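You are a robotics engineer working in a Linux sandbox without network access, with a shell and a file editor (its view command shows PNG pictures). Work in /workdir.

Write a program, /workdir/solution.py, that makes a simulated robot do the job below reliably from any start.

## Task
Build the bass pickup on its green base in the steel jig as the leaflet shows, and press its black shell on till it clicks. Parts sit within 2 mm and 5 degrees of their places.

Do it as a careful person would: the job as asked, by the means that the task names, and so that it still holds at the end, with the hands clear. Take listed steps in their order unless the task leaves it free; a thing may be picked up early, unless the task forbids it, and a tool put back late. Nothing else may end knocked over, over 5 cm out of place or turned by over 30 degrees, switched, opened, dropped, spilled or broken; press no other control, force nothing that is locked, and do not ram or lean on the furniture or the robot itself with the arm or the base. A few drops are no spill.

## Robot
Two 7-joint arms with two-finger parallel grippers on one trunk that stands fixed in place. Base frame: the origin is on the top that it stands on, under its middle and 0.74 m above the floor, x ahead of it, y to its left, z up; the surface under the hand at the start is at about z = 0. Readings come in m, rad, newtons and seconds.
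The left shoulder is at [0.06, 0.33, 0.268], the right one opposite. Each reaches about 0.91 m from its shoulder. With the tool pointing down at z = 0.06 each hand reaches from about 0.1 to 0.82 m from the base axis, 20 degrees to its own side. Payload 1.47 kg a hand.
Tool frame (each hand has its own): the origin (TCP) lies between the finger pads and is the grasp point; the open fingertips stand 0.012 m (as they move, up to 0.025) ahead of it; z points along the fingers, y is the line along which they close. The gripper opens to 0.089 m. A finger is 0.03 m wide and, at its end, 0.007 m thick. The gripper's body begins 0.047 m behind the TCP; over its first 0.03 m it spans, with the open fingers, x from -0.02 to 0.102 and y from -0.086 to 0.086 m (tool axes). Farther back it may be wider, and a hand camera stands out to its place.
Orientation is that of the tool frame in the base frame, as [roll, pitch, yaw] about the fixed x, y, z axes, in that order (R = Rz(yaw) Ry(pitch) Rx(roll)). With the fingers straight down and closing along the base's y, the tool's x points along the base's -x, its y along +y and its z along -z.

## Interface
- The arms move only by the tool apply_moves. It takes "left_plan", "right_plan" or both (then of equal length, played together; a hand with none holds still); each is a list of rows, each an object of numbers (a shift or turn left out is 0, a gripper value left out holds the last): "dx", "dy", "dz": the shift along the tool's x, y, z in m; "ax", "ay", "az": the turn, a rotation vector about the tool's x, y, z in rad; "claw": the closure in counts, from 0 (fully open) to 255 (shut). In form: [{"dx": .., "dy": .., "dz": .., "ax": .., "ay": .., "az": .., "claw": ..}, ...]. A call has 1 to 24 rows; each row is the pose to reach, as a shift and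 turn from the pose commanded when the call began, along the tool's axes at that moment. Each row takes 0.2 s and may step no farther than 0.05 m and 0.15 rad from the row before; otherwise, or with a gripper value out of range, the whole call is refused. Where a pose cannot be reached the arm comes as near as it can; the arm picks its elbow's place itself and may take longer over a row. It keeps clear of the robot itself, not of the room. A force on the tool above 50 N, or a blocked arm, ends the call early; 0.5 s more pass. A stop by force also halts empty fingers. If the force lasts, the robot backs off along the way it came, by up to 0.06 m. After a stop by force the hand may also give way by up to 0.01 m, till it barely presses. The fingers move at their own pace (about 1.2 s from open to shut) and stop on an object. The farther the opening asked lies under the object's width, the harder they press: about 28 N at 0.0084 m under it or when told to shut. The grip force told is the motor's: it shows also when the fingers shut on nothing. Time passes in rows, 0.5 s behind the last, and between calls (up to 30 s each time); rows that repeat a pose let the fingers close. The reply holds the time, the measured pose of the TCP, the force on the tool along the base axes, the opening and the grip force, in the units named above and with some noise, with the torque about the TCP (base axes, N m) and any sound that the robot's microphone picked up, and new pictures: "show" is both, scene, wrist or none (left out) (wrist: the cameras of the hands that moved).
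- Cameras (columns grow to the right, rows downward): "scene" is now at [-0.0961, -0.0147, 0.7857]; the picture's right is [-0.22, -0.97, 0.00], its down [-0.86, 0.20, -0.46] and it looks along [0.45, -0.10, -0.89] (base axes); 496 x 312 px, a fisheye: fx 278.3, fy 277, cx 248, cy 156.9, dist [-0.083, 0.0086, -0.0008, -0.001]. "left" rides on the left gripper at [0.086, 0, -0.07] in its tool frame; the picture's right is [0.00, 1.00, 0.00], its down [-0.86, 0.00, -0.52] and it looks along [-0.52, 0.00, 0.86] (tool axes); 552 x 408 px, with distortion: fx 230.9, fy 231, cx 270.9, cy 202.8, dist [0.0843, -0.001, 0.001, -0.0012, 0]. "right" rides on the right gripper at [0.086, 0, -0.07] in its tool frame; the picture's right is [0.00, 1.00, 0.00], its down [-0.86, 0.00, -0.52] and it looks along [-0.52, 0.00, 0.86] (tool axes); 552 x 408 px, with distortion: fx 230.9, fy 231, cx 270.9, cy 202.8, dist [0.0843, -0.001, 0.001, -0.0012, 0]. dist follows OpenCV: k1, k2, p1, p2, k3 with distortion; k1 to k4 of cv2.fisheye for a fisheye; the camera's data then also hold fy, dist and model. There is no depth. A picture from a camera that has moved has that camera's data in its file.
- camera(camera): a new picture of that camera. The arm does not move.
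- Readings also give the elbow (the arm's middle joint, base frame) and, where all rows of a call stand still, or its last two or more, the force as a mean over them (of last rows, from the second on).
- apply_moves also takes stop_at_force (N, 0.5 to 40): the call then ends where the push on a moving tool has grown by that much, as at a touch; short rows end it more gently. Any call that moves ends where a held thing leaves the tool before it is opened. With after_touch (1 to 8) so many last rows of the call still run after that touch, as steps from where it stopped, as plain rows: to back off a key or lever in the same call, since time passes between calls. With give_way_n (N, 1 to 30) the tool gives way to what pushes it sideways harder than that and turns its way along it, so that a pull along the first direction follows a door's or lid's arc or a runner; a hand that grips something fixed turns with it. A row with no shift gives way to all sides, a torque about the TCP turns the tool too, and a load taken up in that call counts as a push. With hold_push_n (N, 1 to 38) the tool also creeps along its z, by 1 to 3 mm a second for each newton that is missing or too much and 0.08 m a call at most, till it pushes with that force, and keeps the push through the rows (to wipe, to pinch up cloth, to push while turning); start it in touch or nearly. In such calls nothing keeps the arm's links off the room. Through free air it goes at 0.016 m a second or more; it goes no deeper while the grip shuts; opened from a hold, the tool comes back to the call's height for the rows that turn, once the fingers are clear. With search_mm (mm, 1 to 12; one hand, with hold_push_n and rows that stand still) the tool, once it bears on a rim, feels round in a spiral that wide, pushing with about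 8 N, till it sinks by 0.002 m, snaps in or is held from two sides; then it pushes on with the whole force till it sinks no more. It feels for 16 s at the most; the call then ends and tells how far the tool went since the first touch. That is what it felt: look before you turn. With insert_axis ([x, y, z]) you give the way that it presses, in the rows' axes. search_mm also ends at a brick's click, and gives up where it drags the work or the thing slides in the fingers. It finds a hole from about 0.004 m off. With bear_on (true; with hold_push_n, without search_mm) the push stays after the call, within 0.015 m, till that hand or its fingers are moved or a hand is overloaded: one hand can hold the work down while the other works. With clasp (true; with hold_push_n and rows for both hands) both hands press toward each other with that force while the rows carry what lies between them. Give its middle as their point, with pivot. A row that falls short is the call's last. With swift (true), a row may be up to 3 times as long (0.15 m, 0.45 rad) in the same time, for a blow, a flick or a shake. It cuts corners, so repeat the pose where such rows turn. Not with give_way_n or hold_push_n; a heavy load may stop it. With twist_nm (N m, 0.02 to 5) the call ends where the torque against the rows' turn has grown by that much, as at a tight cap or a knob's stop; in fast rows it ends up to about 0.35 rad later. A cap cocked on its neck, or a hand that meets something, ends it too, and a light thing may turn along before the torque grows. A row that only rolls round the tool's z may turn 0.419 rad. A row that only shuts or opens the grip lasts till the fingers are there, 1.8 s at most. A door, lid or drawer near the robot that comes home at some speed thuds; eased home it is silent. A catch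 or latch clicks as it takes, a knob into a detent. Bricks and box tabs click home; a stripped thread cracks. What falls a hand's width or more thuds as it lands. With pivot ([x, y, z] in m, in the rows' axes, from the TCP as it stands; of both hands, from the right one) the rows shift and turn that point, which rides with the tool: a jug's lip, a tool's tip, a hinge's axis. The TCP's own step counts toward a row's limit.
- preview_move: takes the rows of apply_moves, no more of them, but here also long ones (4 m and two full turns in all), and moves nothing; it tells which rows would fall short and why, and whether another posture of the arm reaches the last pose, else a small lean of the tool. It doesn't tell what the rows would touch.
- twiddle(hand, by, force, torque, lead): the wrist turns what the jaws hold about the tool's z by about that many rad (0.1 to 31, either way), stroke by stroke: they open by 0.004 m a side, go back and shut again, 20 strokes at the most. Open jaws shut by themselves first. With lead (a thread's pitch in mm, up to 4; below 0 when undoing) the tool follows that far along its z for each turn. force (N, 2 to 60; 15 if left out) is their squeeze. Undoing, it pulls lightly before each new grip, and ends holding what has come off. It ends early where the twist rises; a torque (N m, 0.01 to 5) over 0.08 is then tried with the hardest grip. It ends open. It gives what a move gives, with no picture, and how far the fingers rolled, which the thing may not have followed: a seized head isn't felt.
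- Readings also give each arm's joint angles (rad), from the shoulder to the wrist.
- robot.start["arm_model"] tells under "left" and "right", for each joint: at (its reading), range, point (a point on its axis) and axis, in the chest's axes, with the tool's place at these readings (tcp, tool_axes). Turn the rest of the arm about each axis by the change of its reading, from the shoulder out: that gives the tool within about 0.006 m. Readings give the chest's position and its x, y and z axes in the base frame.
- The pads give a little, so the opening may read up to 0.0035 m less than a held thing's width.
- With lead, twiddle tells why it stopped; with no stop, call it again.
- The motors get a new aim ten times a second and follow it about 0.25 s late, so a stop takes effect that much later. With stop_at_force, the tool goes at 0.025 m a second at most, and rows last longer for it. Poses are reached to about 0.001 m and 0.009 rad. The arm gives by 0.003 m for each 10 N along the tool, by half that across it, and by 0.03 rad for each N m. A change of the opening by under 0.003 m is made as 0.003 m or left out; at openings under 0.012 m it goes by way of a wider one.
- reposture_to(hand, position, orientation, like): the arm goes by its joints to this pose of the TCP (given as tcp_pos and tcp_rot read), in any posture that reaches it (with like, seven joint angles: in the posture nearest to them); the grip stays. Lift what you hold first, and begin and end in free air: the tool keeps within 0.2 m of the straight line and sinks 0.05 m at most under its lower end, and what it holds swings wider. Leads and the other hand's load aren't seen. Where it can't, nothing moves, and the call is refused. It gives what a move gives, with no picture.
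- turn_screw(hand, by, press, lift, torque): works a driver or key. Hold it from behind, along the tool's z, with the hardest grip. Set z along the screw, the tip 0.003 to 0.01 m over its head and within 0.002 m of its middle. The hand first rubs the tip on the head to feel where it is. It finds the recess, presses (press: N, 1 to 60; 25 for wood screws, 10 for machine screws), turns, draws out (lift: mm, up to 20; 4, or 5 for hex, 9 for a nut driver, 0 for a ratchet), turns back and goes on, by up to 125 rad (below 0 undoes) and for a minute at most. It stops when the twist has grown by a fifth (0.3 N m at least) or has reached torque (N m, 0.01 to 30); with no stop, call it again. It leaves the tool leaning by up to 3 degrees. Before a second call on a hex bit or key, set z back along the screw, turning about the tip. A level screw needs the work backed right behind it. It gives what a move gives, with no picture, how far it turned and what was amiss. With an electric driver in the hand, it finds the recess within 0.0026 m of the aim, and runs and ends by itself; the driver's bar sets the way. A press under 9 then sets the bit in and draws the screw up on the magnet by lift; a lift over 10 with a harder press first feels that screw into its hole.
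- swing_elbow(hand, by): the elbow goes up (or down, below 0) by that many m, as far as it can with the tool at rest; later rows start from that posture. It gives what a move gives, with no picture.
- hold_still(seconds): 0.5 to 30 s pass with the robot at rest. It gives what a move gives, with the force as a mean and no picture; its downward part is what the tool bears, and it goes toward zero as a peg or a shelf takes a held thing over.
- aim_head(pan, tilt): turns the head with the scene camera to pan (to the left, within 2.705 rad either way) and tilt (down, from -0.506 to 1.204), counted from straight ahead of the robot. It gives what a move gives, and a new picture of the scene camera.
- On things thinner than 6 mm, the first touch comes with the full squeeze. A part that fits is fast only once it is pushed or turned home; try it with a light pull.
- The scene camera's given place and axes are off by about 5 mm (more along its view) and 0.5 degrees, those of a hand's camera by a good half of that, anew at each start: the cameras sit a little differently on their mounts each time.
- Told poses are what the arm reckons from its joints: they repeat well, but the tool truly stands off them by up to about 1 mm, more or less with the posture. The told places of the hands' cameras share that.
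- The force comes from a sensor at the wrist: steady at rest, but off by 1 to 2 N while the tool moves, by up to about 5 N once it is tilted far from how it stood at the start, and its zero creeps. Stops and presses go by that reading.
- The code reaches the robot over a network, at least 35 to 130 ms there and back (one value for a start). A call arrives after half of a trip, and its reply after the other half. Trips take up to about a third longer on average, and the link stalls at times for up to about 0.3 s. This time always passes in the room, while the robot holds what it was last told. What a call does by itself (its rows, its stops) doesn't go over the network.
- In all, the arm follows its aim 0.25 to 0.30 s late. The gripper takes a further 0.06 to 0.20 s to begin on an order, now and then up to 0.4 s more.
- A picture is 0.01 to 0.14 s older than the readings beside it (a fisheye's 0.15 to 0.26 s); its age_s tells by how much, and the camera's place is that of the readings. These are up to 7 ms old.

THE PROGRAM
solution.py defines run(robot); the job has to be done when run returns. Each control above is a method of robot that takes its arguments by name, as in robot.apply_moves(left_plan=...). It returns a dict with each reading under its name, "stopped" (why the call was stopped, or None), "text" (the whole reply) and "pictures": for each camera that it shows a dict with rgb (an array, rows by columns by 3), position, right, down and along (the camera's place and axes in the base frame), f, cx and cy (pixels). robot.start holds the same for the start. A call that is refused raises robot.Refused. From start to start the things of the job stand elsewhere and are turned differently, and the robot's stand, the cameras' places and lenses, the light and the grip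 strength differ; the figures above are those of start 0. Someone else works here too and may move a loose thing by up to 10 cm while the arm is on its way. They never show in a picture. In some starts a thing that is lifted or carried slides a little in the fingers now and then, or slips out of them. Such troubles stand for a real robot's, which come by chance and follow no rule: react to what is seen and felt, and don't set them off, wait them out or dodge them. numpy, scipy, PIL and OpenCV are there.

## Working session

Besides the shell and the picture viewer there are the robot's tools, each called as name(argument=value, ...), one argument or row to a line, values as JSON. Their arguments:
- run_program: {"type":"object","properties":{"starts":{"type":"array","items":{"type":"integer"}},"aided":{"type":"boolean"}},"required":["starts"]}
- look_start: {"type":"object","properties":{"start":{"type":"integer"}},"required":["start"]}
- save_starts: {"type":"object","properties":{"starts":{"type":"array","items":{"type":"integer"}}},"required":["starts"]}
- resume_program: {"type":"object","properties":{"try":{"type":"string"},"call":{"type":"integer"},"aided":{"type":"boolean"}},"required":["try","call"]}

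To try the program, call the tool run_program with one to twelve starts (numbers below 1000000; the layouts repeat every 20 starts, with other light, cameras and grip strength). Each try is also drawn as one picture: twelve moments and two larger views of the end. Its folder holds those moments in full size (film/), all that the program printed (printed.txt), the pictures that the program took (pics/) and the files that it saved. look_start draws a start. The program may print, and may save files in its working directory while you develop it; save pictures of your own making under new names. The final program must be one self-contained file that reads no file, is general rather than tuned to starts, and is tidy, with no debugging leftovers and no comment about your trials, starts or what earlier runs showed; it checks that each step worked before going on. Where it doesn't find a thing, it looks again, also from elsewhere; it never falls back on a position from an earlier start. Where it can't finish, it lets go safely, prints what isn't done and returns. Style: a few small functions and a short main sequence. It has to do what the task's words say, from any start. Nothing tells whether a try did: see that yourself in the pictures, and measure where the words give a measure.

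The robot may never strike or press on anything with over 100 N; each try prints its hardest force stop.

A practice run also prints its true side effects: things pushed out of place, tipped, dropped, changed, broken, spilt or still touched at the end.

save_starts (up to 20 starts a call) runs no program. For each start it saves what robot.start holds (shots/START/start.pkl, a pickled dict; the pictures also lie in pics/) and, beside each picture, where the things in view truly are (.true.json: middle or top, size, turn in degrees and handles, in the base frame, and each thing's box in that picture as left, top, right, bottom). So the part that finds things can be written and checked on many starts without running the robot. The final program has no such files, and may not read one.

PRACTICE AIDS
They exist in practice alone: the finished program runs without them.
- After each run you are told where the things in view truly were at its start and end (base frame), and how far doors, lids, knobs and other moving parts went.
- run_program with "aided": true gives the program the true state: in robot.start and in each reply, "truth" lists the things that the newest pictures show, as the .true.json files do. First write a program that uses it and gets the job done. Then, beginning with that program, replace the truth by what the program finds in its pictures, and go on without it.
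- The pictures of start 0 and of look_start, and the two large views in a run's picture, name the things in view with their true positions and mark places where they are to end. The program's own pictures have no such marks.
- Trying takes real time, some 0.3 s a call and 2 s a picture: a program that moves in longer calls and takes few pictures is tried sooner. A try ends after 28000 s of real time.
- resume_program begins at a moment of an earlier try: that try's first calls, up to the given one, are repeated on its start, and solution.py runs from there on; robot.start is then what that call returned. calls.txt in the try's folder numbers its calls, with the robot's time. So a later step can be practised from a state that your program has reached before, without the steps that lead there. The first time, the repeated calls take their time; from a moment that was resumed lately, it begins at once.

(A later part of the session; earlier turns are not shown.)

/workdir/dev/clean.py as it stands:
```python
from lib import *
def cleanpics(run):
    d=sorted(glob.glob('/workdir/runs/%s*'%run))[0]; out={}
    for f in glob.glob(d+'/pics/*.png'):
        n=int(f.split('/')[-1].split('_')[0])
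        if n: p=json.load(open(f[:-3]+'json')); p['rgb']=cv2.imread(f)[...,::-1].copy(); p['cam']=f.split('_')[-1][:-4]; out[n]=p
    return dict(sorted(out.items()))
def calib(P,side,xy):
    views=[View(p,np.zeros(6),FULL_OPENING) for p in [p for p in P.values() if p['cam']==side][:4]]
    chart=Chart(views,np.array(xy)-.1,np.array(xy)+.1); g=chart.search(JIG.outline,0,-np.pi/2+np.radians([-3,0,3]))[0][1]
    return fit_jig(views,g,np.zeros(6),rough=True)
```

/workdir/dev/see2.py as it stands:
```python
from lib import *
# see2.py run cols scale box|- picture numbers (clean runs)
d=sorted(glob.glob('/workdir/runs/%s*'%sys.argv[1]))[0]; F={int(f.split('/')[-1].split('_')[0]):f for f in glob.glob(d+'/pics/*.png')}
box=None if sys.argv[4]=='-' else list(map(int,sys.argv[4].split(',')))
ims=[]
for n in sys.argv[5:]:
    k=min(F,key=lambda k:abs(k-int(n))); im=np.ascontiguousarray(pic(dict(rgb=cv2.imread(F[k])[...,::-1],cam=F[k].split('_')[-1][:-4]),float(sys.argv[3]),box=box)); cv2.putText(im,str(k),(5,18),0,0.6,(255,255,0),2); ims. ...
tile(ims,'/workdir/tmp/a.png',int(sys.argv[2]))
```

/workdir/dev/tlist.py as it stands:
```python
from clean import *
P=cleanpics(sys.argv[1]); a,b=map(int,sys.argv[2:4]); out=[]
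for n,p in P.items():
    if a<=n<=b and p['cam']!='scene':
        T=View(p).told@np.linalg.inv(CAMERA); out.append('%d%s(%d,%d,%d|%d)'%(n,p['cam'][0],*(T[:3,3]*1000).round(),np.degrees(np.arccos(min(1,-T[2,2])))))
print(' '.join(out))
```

View /workdir/tmp/a.png

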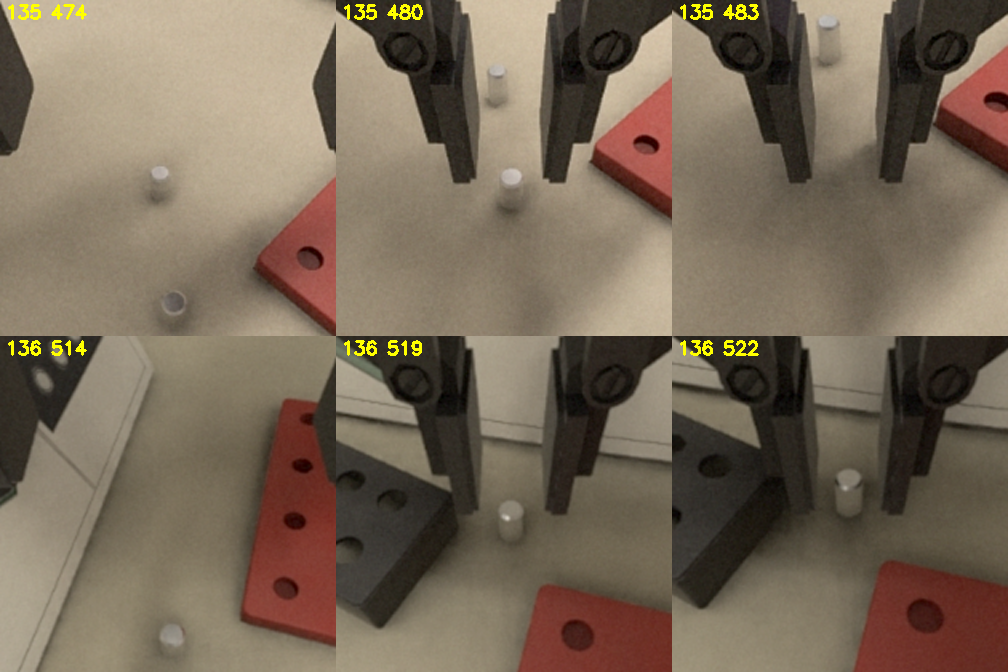

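run_program(
  starts=[147,148,149,150,151,152,153,154,155,156,157,159],
  aided=false,
)

```text
start 147: the program ran to its end; ended at 890 s after 554 calls; force stops 0; side effects: none; picture: runs/047_start147/film.png
truly, at the start (base frame, m): ferrite bar middle [0.262, 0.15, 0.018], turned -82.0 degrees; keeper bar middle [0.316, 0.158, 0.018], turned -82.0 degrees; keeper bar middle [0.371, 0.165, 0.018], turned -82.0 degrees; pickup coil middle [0.438, -0.078, 0.006], turned -7.0 degrees; pickup coil middle [0.413, 0.046, 0.006], turned 14.0 degrees; pole piece middle [0.482, -0.181, 0.008], turned -103.0 degrees; pole piece middle [0.483, 0.067, 0.008], turned 116.0 degrees; pole piece middle [0.367, -0.049, 0.008], turned -31.0 degrees; pole piece middle [0.322, -0.268, 0.008], turned -11.0 degrees; pickup shell middle [0.251, -0.174, 0.011], turned 42.0 degrees; pickup base middle [0.291, -0.01, 0.023], turned -90.0 degrees; ribbed board middle [0.316, 0.158, 0.007], turned -82.0 degrees; leaflet middle [0.619, -0.031, 0.133], turned -88.0 degrees; pole stand middle [0.416, -0.21, 0.006], turned -90.0 degrees; scrap tray middle [0.366, 0.41, 0.014], turned -90.0 degrees
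truly, at the end (base frame, m): pickup coil middle [0.303, -0.009, 0.028], turned -90.0 degrees; pickup coil middle [0.28, -0.009, 0.028], turned -90.0 degrees; pole piece middle [0.279, -0.038, 0.03], turned 165.0 degrees; pole piece middle [0.303, -0.037, 0.03], turned -157.0 degrees; pole piece middle [0.303, 0.0, 0.03], turned -44.0 degrees; pole piece middle [0.304, -0.018, 0.03], turned 149.0 degrees; pole piece middle [0.304, 0.02, 0.03], turned 58.0 degrees; pole piece middle [0.28, -0.019, 0.03], turned 67.0 degrees; pickup shell middle [0.291, -0.009, 0.026], turned 91.0 degrees; rusty plate middle [0.366, 0.8, 0.019], turned 0.0 degrees; pole stand middle [0.416, -0.21, 0.006], turned -90.0 degrees; scrap tray middle [0.366, 0.41, 0.014], turned -90.0 degrees

start 148: the program ran to its end; ended at 1023 s after 614 calls; force stops 0; side effects: none; picture: runs/047_start148/film.png
truly, at the start (base frame, m): ferrite bar middle [0.241, 0.278, 0.018], turned -117.0 degrees; keeper bar middle [0.29, 0.254, 0.018], turned -117.0 degrees; keeper bar middle [0.339, 0.229, 0.018], turned -117.0 degrees; pickup coil middle [0.136, -0.002, 0.006], turned -85.0 degrees; pickup coil middle [0.264, -0.21, 0.006], turned -165.0 degrees; pole piece middle [0.356, -0.092, 0.008], turned 33.0 degrees; pole piece middle [0.331, -0.126, 0.008], turned -52.0 degrees; pole piece middle [0.352, -0.243, 0.008], turned -10.0 degrees; pole piece middle [0.481, -0.172, 0.008], turned 105.0 degrees; pole piece middle [0.486, -0.247, 0.008], turned -94.0 degrees; pickup shell middle [0.439, -0.006, 0.011], turned -30.0 degrees; leaflet middle [0.62, 0.103, 0.133], turned -87.0 degrees; ribbed board middle [0.29, 0.254, 0.007], turned -117.0 degrees; pickup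 base middle [0.291, 0.04, 0.023], turned -90.0 degrees; pole stand middle [0.416, -0.16, 0.006], turned -90.0 degrees; scrap tray middle [0.366, 0.46, 0.014], turned -90.0 degrees
truly, at the end (base frame, m): ferrite bar middle [0.292, 0.041, 0.018], turned 90.0 degrees; keeper bar middle [0.304, 0.041, 0.018], turned 90.0 degrees; keeper bar middle [0.28, 0.041, 0.018], turned 90.0 degrees; pickup coil middle [0.303, 0.041, 0.028], turned -90.0 degrees; pole piece middle [0.303, 0.05, 0.03], turned -75.0 degrees; pole piece middle [0.28, 0.031, 0.03], turned -76.0 degrees; pickup shell middle [0.291, 0.041, 0.026], turned -89.0 degrees; scrap tray middle [0.366, 0.46, 0.014], turned -90.0 degrees; pole stand middle [0.416, -0.16, 0.006], turned -90.0 degrees; rusty plate middle [0.366, 0.85, 0.019], turned 0.0 degrees; plate rest middle [0.366, 0.85, 0.009], turned -90.0 degrees
the keeper bar is not in the fingers
the ferrite bar is not in the fingers
the coil is not in the fingers

start 149: the program ran to its end; ended at 953 s after 560 calls; force stops 0; side effects: none; picture: runs/047_start149/film.png
truly, at the start (base frame, m): ferrite bar middle [0.219, 0.189, 0.018], turned -105.0 degrees; keeper bar middle [0.273, 0.175, 0.018], turned -105.0 degrees; keeper bar middle [0.326, 0.161, 0.018], turned -105.0 degrees; pickup coil middle [0.17, -0.053, 0.006], turned -24.0 degrees; pickup coil middle [0.418, -0.379, 0.006], turned -6.0 degrees; pole piece middle [0.403, 0.035, 0.008], turned -56.0 degrees; pole piece middle [0.297, -0.2, 0.008], turned -34.0 degrees; pole piece middle [0.427, -0.094, 0.008], turned 44.0 degrees; pole piece middle [0.415, -0.039, 0.008], turned -41.0 degrees; pole piece middle [0.537, -0.236, 0.008],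 turned 113.0 degrees; pole piece middle [0.337, -0.146, 0.008], turned 3.0 degrees; pole piece middle [0.385, -0.019, 0.008], turned -136.0 degrees; pole piece middle [0.366, 0.022, 0.008], turned 77.0 degrees; pickup shell middle [0.172, -0.235, 0.011], turned 34.0 degrees; leaflet middle [0.618, 0.014, 0.133], turned -92.0 degrees; ribbed board middle [0.273, 0.175, 0.007], turned -105.0 degrees
truly, at the end (base frame, m): pickup coil middle [0.28, -0.06, 0.028], turned 90.0 degrees; pickup coil middle [0.304, -0.06, 0.028], turned 90.0 degrees; pole piece middle [0.304, -0.031, 0.03], turned 37.0 degrees; pole piece middle [0.279, -0.088, 0.03], turned 112.0 degrees; pole piece middle [0.28, -0.069, 0.03], turned 87.0 degrees; pole piece middle [0.304, -0.05, 0.03], turned -23.0 degrees; pole piece middle [0.304, -0.069, 0.03], turned -16.0 degrees; pole piece middle [0.28, -0.05, 0.03], turned -44.0 degrees; pole piece middle [0.28, -0.031, 0.03], turned -177.0 degrees; pickup shell middle [0.292, -0.06, 0.026], turned 89.0 degrees; chrome plate middle [0.366, 0.56, 0.035], turned -90.0 degrees; rusty plate middle [0.366, 0.75, 0.019], turned 0.0 degrees; pole stand middle [0.416, -0.26, 0.006], turned -90.0 degrees; scrap tray middle [0.366, 0.36, 0.014], turned -90.0 degrees
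the pole piece is not in the fingers

start 150: the program ran to its end; ended at 959 s after 558 calls; force stops 0; side effects: none; picture: runs/047_start150/film.png
truly, at the start (base frame, m): ferrite bar middle [0.294, 0.215, 0.018], turned -73.0 degrees; keeper bar middle [0.346, 0.231, 0.018], turned -73.0 degrees; keeper bar middle [0.399, 0.247, 0.018], turned -73.0 degrees; pickup coil middle [0.409, 0.021, 0.006], turned 157.0 degrees; pickup coil middle [0.163, -0.08, 0.006], turned -91.0 degrees; pole piece middle [0.508, -0.222, 0.008], turned -161.0 degrees; pole piece middle [0.304, -0.07, 0.008], turned -103.0 degrees; pole piece middle [0.478, -0.211, 0.008], turned -74.0 degrees; pole piece middle [0.373, -0.043, 0.008], turned -18.0 degrees; pole piece middle [0.514, -0.177, 0.008], turned 29.0 degrees; pickup shell middle [0.163, 0.03, 0.011], turned 106.0 degrees; pole stand middle [0.416, -0.16, 0.006], turned -90.0 degrees; leaflet middle [0.601, 0.082, 0.133], turned -99.0 degrees; pickup base middle [0.291, 0.04, 0.023], turned -90.0 degrees; ribbed board middle [0.346, 0.231, 0.007], turned -73.0 degrees
truly, at the end (base frame, m): pickup coil middle [0.302, 0.041, 0.028], turned 90.0 degrees; pickup coil middle [0.279, 0.041, 0.028], turned 90.0 degrees; pole piece middle [0.278, 0.069, 0.03], turned -20.0 degrees; pole piece middle [0.302, 0.031, 0.03], turned 105.0 degrees; pole piece middle [0.279, 0.031, 0.03], turned -166.0 degrees; pole piece middle [0.302, 0.05, 0.03], turned 112.0 degrees; pole piece middle [0.279, 0.012, 0.03], turned 46.0 degrees; pole piece middle [0.302, 0.069, 0.03], turned -165.0 degrees; pickup shell middle [0.291, 0.04, 0.026], turned 90.0 degrees; scrap tray middle [0.366, 0.46, 0.014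], turned -90.0 degrees; pole stand middle [0.416, -0.16, 0.006], turned -90.0 degrees; rusty plate middle [0.366, 0.85, 0.019], turned 0.0 degrees; plate rest middle [0.366, 0.85, 0.009], turned -90.0 degrees
the pole piece is no longer at [ 0.477 -0.21   0.   ]

start 151: the program ran to its end; ended at 904 s after 537 calls; force stops 0; side effects: none; picture: runs/047_start151/film.png
truly, at the start (base frame, m): ferrite bar middle [0.268, 0.154, 0.018], turned -100.0 degrees; keeper bar middle [0.322, 0.145, 0.018], turned -100.0 degrees; keeper bar middle [0.376, 0.135, 0.018], turned -100.0 degrees; pickup coil middle [0.169, -0.055, 0.006], turned -4.0 degrees; pickup coil middle [0.288, -0.202, 0.006], turned -68.0 degrees; pole piece middle [0.357, -0.031, 0.008], turned 138.0 degrees; pole piece middle [0.471, -0.031, 0.008], turned -162.0 degrees; pole piece middle [0.354, -0.186, 0.008], turned -36.0 degrees; pickup shell middle [0.385, 0.293, 0.011], turned 175.0 degrees; ribbed board middle [0.322, 0.145, 0.007], turned -100.0 degrees; pickup base middle [0.291, -0.01, 0.023], turned -90.0 degrees; leaflet middle [0.616, -0.068, 0.133], turned -88.0 degrees; pole stand middle [0.416, -0.21, 0.006], turned -90.0 degrees; scrap tray middle [0.366, 0.41, 0.014], turned -90.0 degrees
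truly, at the end (base frame, m): pickup coil middle [0.303, -0.009, 0.028], turned 90.0 degrees; pickup coil middle [0.279, -0.009, 0.028], turned 90.0 degrees; pole piece middle [0.303, 0.0, 0.03], turned -177.0 degrees; pole piece middle [0.279, 0.0, 0.03], turned -134.0 degrees; pole piece middle [0.303, -0.019, 0.03], turned 76.0 degrees; pole piece middle [0.28, -0.019, 0.03], turned 45.0 degrees; pickup shell middle [0.291, -0.009, 0.026], turned 89.0 degrees; rusty plate middle [0.366, 0.8, 0.019], turned 0.0 degrees; pole stand middle [0.416, -0.21, 0.006], turned -90.0 degrees; scrap tray middle [0.366, 0.41, 0.014], turned -90.0 degrees; leaflet middle [0.616, -0.068, 0.133], turned -88.0 degrees
the keeper bar is not in the fingers

start 152: the program ran to its end; ended at 1328 s after 804 calls; force stops 0; side effects: none; picture: runs/047_start152/film.png
truly, at the start (base frame, m): ferrite bar middle [0.198, 0.291, 0.018], turned -111.0 degrees; keeper bar middle [0.25, 0.271, 0.018], turned -111.0 degrees; keeper bar middle [0.301, 0.251, 0.018], turned -111.0 degrees; pickup coil middle [0.206, -0.126, 0.006], turned -122.0 degrees; pickup coil middle [0.157, -0.276, 0.006], turned 8.0 degrees; pole piece middle [0.317, 0.155, 0.008], turned -2.0 degrees; pole piece middle [0.354, 0.019, 0.008], turned 168.0 degrees; pole piece middle [0.291, 0.154, 0.008], turned -79.0 degrees; pole piece middle [0.309, -0.294, 0.008], turned 124.0 degrees; pole piece middle [0.282, -0.122, 0.008], turned -135.0 degrees; pole piece middle [0.341, -0.235, 0.008], turned -155.0 degrees; pickup shell middle [0.45, 0.006, 0.011], turned 152.0 degrees; pole stand middle [0.416, -0.16, 0.006], turned -90.0 degrees; pickup base middle [0.291, 0.04, 0.023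], turned -90.0 degrees; leaflet middle [0.628, -0.051, 0.133], turned -89.0 degrees; ribbed board middle [0.25, 0.271, 0.007], turned -111.0 degrees
truly, at the end (base frame, m): keeper bar middle [0.304, 0.041, 0.018], turned -90.0 degrees; keeper bar middle [0.28, 0.041, 0.018], turned -90.0 degrees; pickup coil middle [0.28, 0.04, 0.028], turned 90.0 degrees; pickup coil middle [0.304, 0.04, 0.028], turned -90.0 degrees; pole piece middle [0.28, 0.069, 0.03], turned 86.0 degrees; pole piece middle [0.28, 0.05, 0.03], turned -116.0 degrees; pole piece middle [0.304, 0.069, 0.03], turned 17.0 degrees; pickup shell middle [0.291, 0.04, 0.026], turned 90.0 degrees; scrap tray middle [0.366, 0.46, 0.014], turned -90.0 degrees; pole stand middle [0.416, -0.16, 0.006], turned -90.0 degrees; rusty plate middle [0.366, 0.85, 0.019], turned 0.0 degrees; ribbed board middle [0.25, 0.271, 0.007], turned -111.0 degrees
the coil has shifted in the fingers
the coil is no longer under the hand
the coil is not in the fingers
the coil is no longer under the hand
the fingers met something beside the coil

start 153: the program ran to its end; ended at 1030 s after 643 calls; force stops 0; side effects: none; picture: runs/047_start153/film.png
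truly, at the start (base frame, m): ferrite bar middle [0.169, 0.236, 0.018], turned -106.0 degrees; keeper bar middle [0.222, 0.221, 0.018], turned -106.0 degrees; keeper bar middle [0.275, 0.206, 0.018], turned -106.0 degrees; pickup coil middle [0.109, -0.01, 0.006], turned -5.0 degrees; pickup coil middle [0.326, -0.092, 0.006], turned -170.0 degrees; pole piece middle [0.343, 0.033, 0.008], turned 138.0 degrees; pole piece middle [0.359, 0.178, 0.008], turned 68.0 degrees; pickup shell middle [0.399, 0.037, 0.011], turned -99.0 degrees; leaflet middle [0.564, -0.013, 0.133], turned -85.0 degrees; pole stand middle [0.366, -0.21, 0.006], turned -90.0 degrees; ribbed board middle [0.222, 0.221, 0.007], turned -106.0 degrees; pickup base middle [0.241, -0.01, 0.023], turned -90.0 degrees; scrap tray middle [0.316, 0.41, 0.014], turned -90.0 degrees; dome knob middle [0.316, 0.558, 0.053], turned -90.0 degrees
truly, at the end (base frame, m): pickup coil middle [0.23, -0.01, 0.028], turned 90.0 degrees; pickup coil middle [0.254, -0.009, 0.028], turned -90.0 degrees; pole piece middle [0.254, -0.018, 0.03], turned 47.0 degrees; pole piece middle [0.254, 0.0, 0.03], turned -164.0 degrees; pole piece middle [0.23, -0.019, 0.03], turned -114.0 degrees; pole piece middle [0.23, 0.0, 0.03], turned -134.0 degrees; pickup shell middle [0.241, -0.009, 0.026], turned -89.0 degrees; rusty plate middle [0.316, 0.8, 0.019], turned 0.0 degrees; scrap tray middle [0.316, 0.41, 0.014], turned -90.0 degrees; pole stand middle [0.366, -0.21, 0.006], turned -90.0 degrees; leaflet middle [0.589, 0.61, 0.133], turned -90.0 degrees
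the shell is not in the fingers

start 154: the program ran to its end; ended at 840 s after 515 calls; force stops 0; side effects: none; picture: runs/047_start154/film.png
truly, at the start (base frame, m): ferrite bar middle [0.327, 0.225, 0.018], turned -68.0 degrees; keeper bar middle [0.378, 0.246, 0.018], turned -68.0 degrees; keeper bar middle [0.429, 0.266, 0.018], turned -68.0 degrees; pickup coil middle [0.163, 0.082, 0.006], turned 1.0 degrees; pickup coil middle [0.181, 0.152, 0.006], turned -152.0 degrees; pole piece middle [0.231, -0.072, 0.008], turned 49.0 degrees; pole piece middle [0.359, -0.089, 0.008], turned -7.0 degrees; pole piece middle [0.265, -0.107, 0.008], turned 15.0 degrees; pole piece middle [0.257, -0.165, 0.008], turned -47.0 degrees; pole piece middle [0.446, 0.044, 0.008], turned -71.0 degrees; pole piece middle [0.398, 0.149, 0.008], turned -89.0 degrees; pole piece middle [0.39, -0.024, 0.008], turned -104.0 degrees; pole piece middle [0.292, -0.246, 0.008], turned 163.0 degrees; pickup shell middle [0.169, -0.056, 0.011], turned 70.0 degrees; ribbed board middle [0.378, 0.246, 0.007], turned -68.0 degrees; leaflet middle [0.621, 0.054, 0.133], turned -90.0 degrees
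truly, at the end (base frame, m): keeper bar middle [0.304, 0.041, 0.018], turned 90.0 degrees; keeper bar middle [0.28, 0.041, 0.018], turned 90.0 degrees; pickup coil middle [0.28, 0.04, 0.028], turned 90.0 degrees; pickup coil middle [0.303, 0.04, 0.028], turned 90.0 degrees; pole piece middle [0.28, 0.031, 0.03], turned -47.0 degrees; pole piece middle [0.28, 0.012, 0.03], turned -59.0 degrees; pole piece middle [0.304, 0.011, 0.03], turned -88.0 degrees; pickup shell middle [0.291, 0.04, 0.026], turned 89.0 degrees; scrap tray middle [0.366, 0.46, 0.014], turned -90.0 degrees; pole stand middle [0.416, -0.16, 0.006], turned -90.0 degrees; rusty plate middle [0.366, 0.85, 0.019], turned 0.0 degrees; plate rest middle [0.366, 0.85, 0.009], turned -90.0 degrees

start 155: the program ran to its end; ended at 1046 s after 596 calls; force stops 0; side effects: none; picture: runs/047_start155/film.png
truly, at the start (base frame, m): ferrite bar middle [0.231, 0.186, 0.018], turned -95.0 degrees; keeper bar middle [0.285, 0.181, 0.018], turned -95.0 degrees; keeper bar middle [0.34, 0.175, 0.018], turned -95.0 degrees; pickup coil middle [0.211, -0.182, 0.006], turned 87.0 degrees; pickup coil middle [0.394, -0.361, 0.006], turned 163.0 degrees; pole piece middle [0.37, 0.019, 0.008], turned -133.0 degrees; pole piece middle [0.324, -0.099, 0.008], turned -56.0 degrees; pole piece middle [0.422, 0.06, 0.008], turned 180.0 degrees; pole piece middle [0.321, -0.318, 0.008], turned -167.0 degrees; pole piece middle [0.379, -0.069, 0.008], turned 115.0 degrees; pole piece middle [0.274, -0.28, 0.008], turned 176.0 degrees; pole piece middle [0.333, -0.019, 0.008], turned -47.0 degrees; pole piece middle [0.41, -0.07, 0.008], turned 26.0 degrees; pickup shell middle [0.116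, -0.009, 0.011], turned -96.0 degrees; pole stand middle [0.366, -0.21, 0.006], turned -90.0 degrees; leaflet middle [0.561, 0.026, 0.133], turned -96.0 degrees
truly, at the end (base frame, m): ferrite bar middle [0.242, -0.01, 0.018], turned -90.0 degrees; pickup coil middle [0.23, -0.01, 0.028], turned 90.0 degrees; pickup coil middle [0.253, -0.01, 0.028], turned -90.0 degrees; pole piece middle [0.253, -0.001, 0.03], turned -86.0 degrees; pole piece middle [0.23, -0.001, 0.03], turned 44.0 degrees; pickup shell middle [0.241, -0.01, 0.026], turned -90.0 degrees; dome knob middle [0.316, 0.558, 0.053], turned -90.0 degrees; knurled nut middle [0.316, 0.558, 0.039], turned -90.0 degrees; chrome plate middle [0.316, 0.61, 0.035], turned -90.0 degrees; rusty plate middle [0.316, 0.8, 0.019], turned 0.0 degrees; scrap tray middle [0.316, 0.41, 0.014], turned -90.0 degrees; plate rest middle [0.316, 0.8, 0.009], turned -90.0 degrees; pole stand middle [0.366, -0.21, 0.006], turned -90.0 degrees; leaflet middle [0.589, 0.61, 0.133], turned -90.0 degrees
the fingers missed the ferrite bar
the coil is no longer at [ 0.212 -0.182  0.   ]
the pole piece does not go in

start 156: the program ran to its end; ended at 964 s after 602 calls; force stops 0; side effects: none; picture: runs/047_start156/film.png
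truly, at the start (base frame, m): ferrite bar middle [0.213, 0.258, 0.018], turned -72.0 degrees; keeper bar middle [0.265, 0.275, 0.018], turned -72.0 degrees; keeper bar middle [0.317, 0.292, 0.018], turned -72.0 degrees; pickup coil middle [0.165, -0.049, 0.006], turned 124.0 degrees; pickup coil middle [0.274, -0.132, 0.006], turned -73.0 degrees; pole piece middle [0.476, -0.073, 0.008], turned 180.0 degrees; pole piece middle [0.398, 0.014, 0.008], turned 155.0 degrees; pole piece middle [0.306, 0.149, 0.008], turned 167.0 degrees; pole piece middle [0.268, 0.15, 0.008], turned 104.0 degrees; pickup shell middle [0.459, -0.001, 0.011], turned 76.0 degrees; leaflet middle [0.619, -0.029, 0.133], turned -87.0 degrees; pole stand middle [0.416, -0.16, 0.006], turned -90.0 degrees; pickup base middle [0.291, 0.04, 0.023], turned -90.0 degrees; ribbed board middle [0.265, 0.275, 0.007], turned -72.0 degrees; scrap tray middle [0.366, 0.46, 0.014], turned -90.0 degrees
truly, at the end (base frame, m): keeper bar middle [0.28, 0.04, 0.018], turned 90.0 degrees; keeper bar middle [0.304, 0.04, 0.018], turned -90.0 degrees; pole piece middle [0.303, 0.069, 0.03], turned -68.0 degrees; pole piece middle [0.303, 0.031, 0.03], turned 160.0 degrees; pole piece middle [0.303, 0.05, 0.03], turned -166.0 degrees; pickup shell middle [0.291, 0.04, 0.026], turned 90.0 degrees; scrap tray middle [0.366, 0.46, 0.014], turned -90.0 degrees; pole stand middle [0.416, -0.16, 0.006], turned -90.0 degrees; rusty plate middle [0.366, 0.85, 0.019], turned 0.0 degrees; ribbed board middle [0.265, 0.275, 0.007], turned -72.0 degrees

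start 157: the program ran to its end; ended at 1123 s after 688 calls; force stops 0; side effects: none; picture: runs/047_start157/film.png
truly, at the start (base frame, m): ferrite bar middle [0.227, 0.26, 0.018], turned -106.0 degrees; keeper bar middle [0.28, 0.245, 0.018], turned -106.0 degrees; keeper bar middle [0.333, 0.23, 0.018], turned -106.0 degrees; pickup coil middle [0.516, -0.213, 0.006], turned 4.0 degrees; pickup coil middle [0.139, -0.206, 0.006], turned -163.0 degrees; pole piece middle [0.386, 0.127, 0.008], turned 168.0 degrees; pole piece middle [0.292, -0.09, 0.008], turned 18.0 degrees; pole piece middle [0.325, -0.189, 0.008], turned 13.0 degrees; pole piece middle [0.423, 0.077, 0.008], turned 116.0 degrees; pickup shell middle [0.477, -0.298, 0.011], turned 159.0 degrees; leaflet middle [0.574, 0.036, 0.133], turned -90.0 degrees; pole stand middle [0.416, -0.16, 0.006], turned -90.0 degrees; pickup base middle [0.291, 0.04, 0.023], turned -90.0 degrees; ribbed board middle [0.28, 0.245, 0.007], turned -106.0 degrees
truly, at the end (base frame, m): ferrite bar middle [0.29, 0.041, 0.018], turned 90.0 degrees; keeper bar middle [0.303, 0.041, 0.018], turned -90.0 degrees; keeper bar middle [0.279, 0.041, 0.018], turned 90.0 degrees; pickup coil middle [0.279, 0.041, 0.028], turned 90.0 degrees; pole piece middle [0.302, 0.031, 0.03], turned -164.0 degrees; pole piece middle [0.303, 0.069, 0.03], turned -38.0 degrees; pole piece middle [0.302, 0.05, 0.03], turned -30.0 degrees; pole piece middle [0.279, 0.031, 0.03], turned 17.0 degrees; pickup shell middle [0.299, 0.04, 0.034], turned 90.0 degrees; scrap tray middle [0.366, 0.46, 0.014], turned -90.0 degrees; pole stand middle [0.416, -0.16, 0.006], turned -90.0 degrees; rusty plate middle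 [0.366, 0.85, 0.019], turned 0.0 degrees; plate rest middle [0.366, 0.85, 0.009], turned -90.0 degrees
the coil is not in the fingers
the shell is not in the fingers
the right arm met something on its way; not done: pressing the shell home

start 159: the program ran to its end; ended at 889 s after 459 calls; force stops 0; side effects: bp base was pushed out of place; picture: runs/047_start159/film.png
truly, at the start (base frame, m): ferrite bar middle [0.096, 0.157, 0.018], turned -86.0 degrees; keeper bar middle [0.151, 0.161, 0.018], turned -86.0 degrees; keeper bar middle [0.205, 0.164, 0.018], turned -86.0 degrees; pickup coil middle [0.205, -0.288, 0.006], turned -161.0 degrees; pickup coil middle [0.093, 0.048, 0.006], turned -61.0 degrees; pole piece middle [0.381, -0.145, 0.008], turned 33.0 degrees; pole piece middle [0.387, -0.335, 0.008], turned -126.0 degrees; pole piece middle [0.326, -0.109, 0.008], turned -37.0 degrees; pole piece middle [0.378, -0.039, 0.008], turned -1.0 degrees; pickup shell middle [0.33, 0.124, 0.011], turned 29.0 degrees; leaflet middle [0.53, -0.042, 0.133], turned -90.0 degrees; pole stand middle [0.316, -0.21, 0.006], turned -90.0 degrees; pickup base middle [0.191, -0.01, 0.023], turned -90.0 degrees
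truly, at the end (base frame, m): ferrite bar middle [0.096, 0.157, 0.018], turned -86.0 degrees; keeper bar middle [0.151, 0.161, 0.018], turned -86.0 degrees; keeper bar middle [0.309, 0.242, 0.009], turned 69.0 degrees; pickup coil middle [0.205, -0.288, 0.006], turned -161.0 degrees; pickup coil middle [0.093, 0.048, 0.006], turned -61.0 degrees; pole piece middle [0.381, -0.145, 0.008], turned 33.0 degrees; pole piece middle [0.141, -0.112, 0.008], turned -132.0 degrees; pole piece middle [0.387, -0.335, 0.008], turned -126.0 degrees; pole piece middle [0.326, -0.109, 0.008], turned -37.0 degrees; pole piece middle [0.108, -0.2, 0.008], turned -179.0 degrees; pole piece middle [0.198, -0.17, 0.008], turned 42.0 degrees; pole piece middle [0.378, -0.039, 0.008], turned -1.0 degrees; pickup shell middle [0.33, 0.124, 0.011], turned 29.0 degrees; scrap tray middle [0.266, 0.41, 0.014], turned -90.0 degrees; leaflet middle [0.539, 0.61, 0.133], turned -90.0 degrees; pole stand middle [0.316, -0.21, 0.006], turned -90.0 degrees
the keeper bar is not in the fingers
the fingers missed the keeper bar
the fingers missed the keeper bar
the fingers missed the keeper bar
the fingers missed the keeper bar
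the fingers missed the keeper bar
the fingers missed the keeper bar
the fingers missed the keeper bar
the fingers missed the keeper bar
the fingers missed the keeper bar
the fingers missed the keeper bar
the fingers missed the keeper bar
the fingers missed the keeper bar
the fingers missed the keeper bar
the keeper bar could not be put in; not done: keeper bar, keeper bar, ferrite bar, coil, coil, pole piece, pole piece, pole piece, pole piece, pole piece, pole piece, pole piece, pole piece, shell, pressing the shell home
```

```bash
cd /workdir && cp solution.py tmp/solution_047.py && cd dev && python tlist.py 047_start159 60 300
```

```text
61l(309,50,124|20) 66r(191,-49,80|0) 69r(181,-10,80|0) 71r(191,29,80|0) 73r(205,168,80|0) 79r(206,164,64|0) 82r(206,164,42|0) 91r(191,-50,80|0) 93r(181,-10,80|0) 96r(191,29,80|0) 104r(202,40,43|0) 116r(192,-50,80|0) 119r(182,-10,80|0) 121r(191,30,80|0) 134r(193,1,43|0) 141r(191,-50,80|0) 143r(181,-11,80|0) 145r(190,30,80|0) 158r(193,2,42|0) 165r(192,-50,80|0) 167r(182,-10,80|0) 169r(191,29,81|0) 183r(191,-50,80|0) 185r(181,-10,80|0) 187r(191,29,81|0) 200r(198,5,42|0) 206r(192,-50,80|0) 208r(182,-10,80|0) 211r(191,30,80|0) 223r(189,-4,42|0) 229r(192,-50,80|0) 232r(182,-10,80|0) 234r(191,30,81|0) 247r(191,-50,80|0) 249r(182,-10,80|0) 251r(191,29,80|0) 263r(193,-21,42|0) 270r(192,-50,81|0) 272r(182,-10,80|0) 274r(191,30,80|0) 286r(193,-24,42|0) 292r(191,-50,81|0) 294r(181,-11,80|0) 297r(191,30,80|0)
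```

```bash
cd /workdir/dev && python see2.py 047_start159 5 1.15 135,60,415,290 91 93 96 104 116 119 121 134 143 145 158 167 169 185 187 208 211 232 251 272
```

```text
(no output)
```

View /workdir/tmp/a.png

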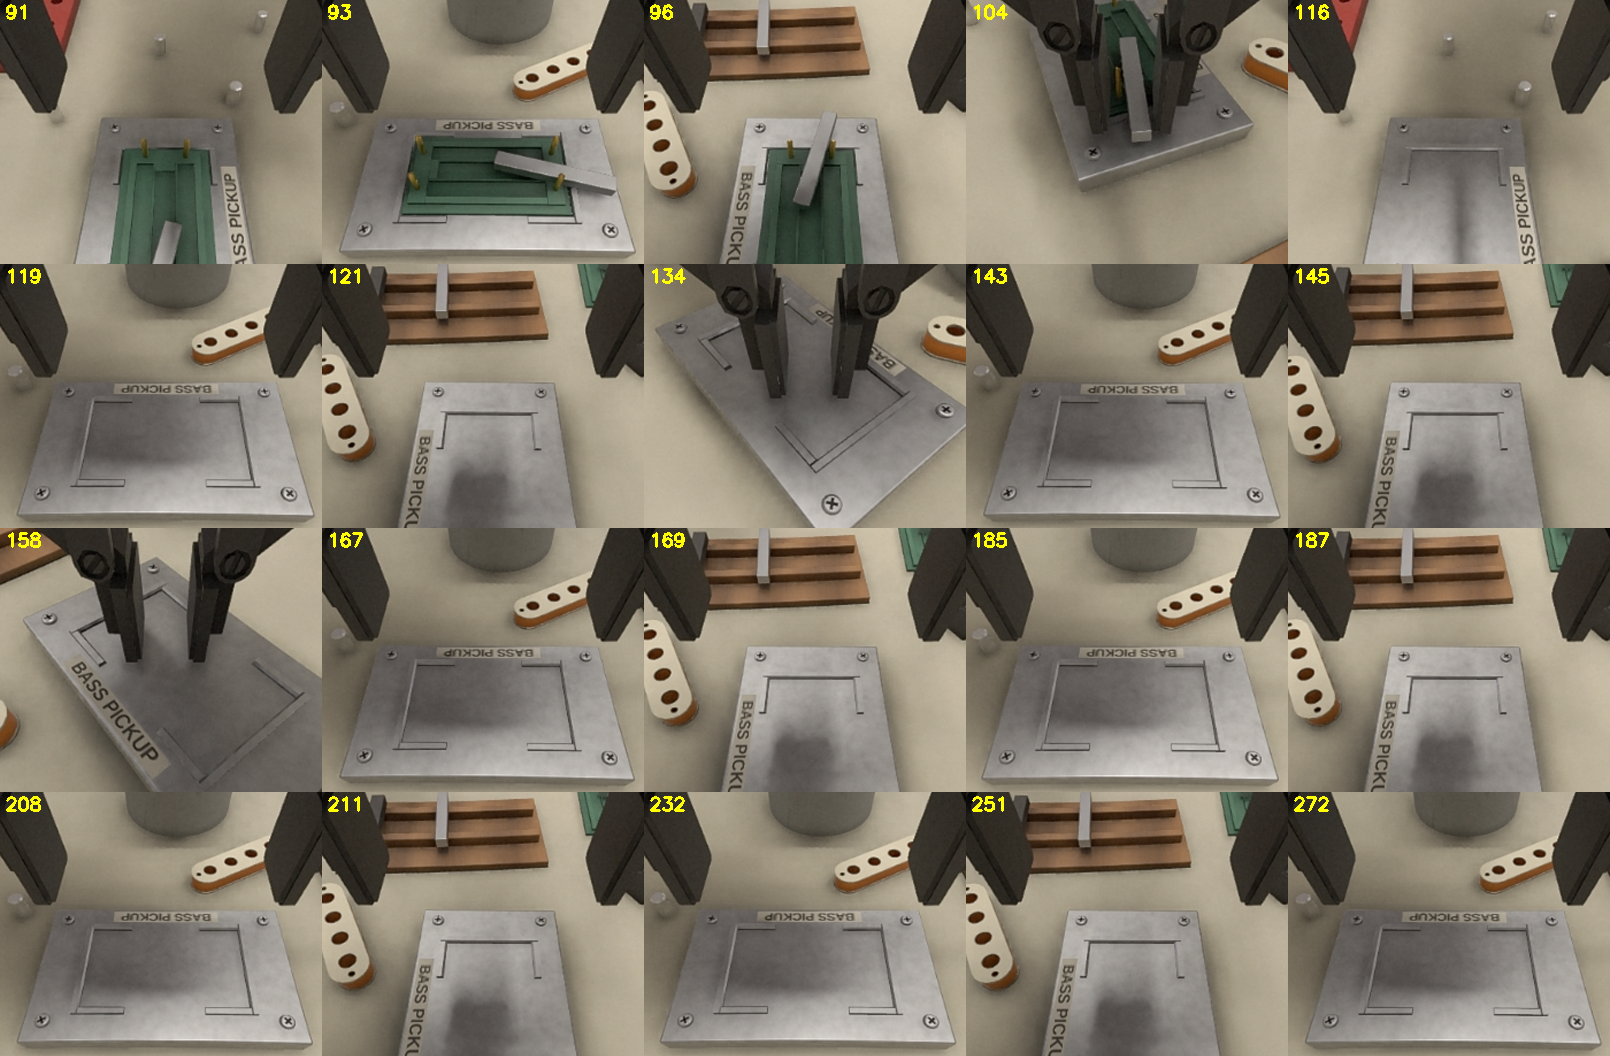

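```bash
cd /workdir/dev && python tlist.py 047_start157 650 760; tail -42 ../runs/047_start157/calls.txt | awk '{printf "%s:%.1f:%s  ",$1,$2-t,substr($4,1,5); t=$2}'; echo; python see2.py 047_start157 4 1.4 135,60,415,290 $(ls ../runs/047_start157/pics/*.png | sed 's/.*\///; s/_.*//' | sort -n | tail -12)
```

```text
650r(291,79,80|0) 658r(291,0,80|0) 660r(281,39,81|0) 662r(290,79,80|0) 674r(304,41,60|0) 680r(291,-1,80|0) 682r(281,39,80|0) 684r(291,79,80|0) 693r(291,-1,80|0) 695r(281,40,80|0) 697r(290,79,80|0) 705r(290,-1,80|0) 707r(281,40,80|0) 709r(290,79,80|0)
647:1063.9:apply  648:1.0:repos  649:1.5:apply  650:0.1:camer  651:2.6:repos  652:0.1:camer  653:2.6:repos  654:0.0:camer  655:4.5:repos  656:2.4:apply  657:2.1:apply  658:1.0:apply  659:0.9:repos  660:1.0:apply  661:2.2:apply  662:0.9:apply  663:0.9:repos  664:1.0:apply  665:3.1:apply  666:0.7:apply  667:0.9:repos  668:0.9:apply  669:2.2:apply  670:1.0:apply  671:0.8:repos  672:1.0:apply  673:3.4:apply  674:1.5:apply  675:0.8:repos  676:1.0:apply  677:2.1:apply  678:0.9:apply  679:0.9:repos  680:1.0:apply  681:4.1:apply  682:1.4:apply  683:1.0:repos  684:0.8:repos  685:1.4:apply  686:0.7:apply  687:1.7:repos  688:1.3:repos  
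```

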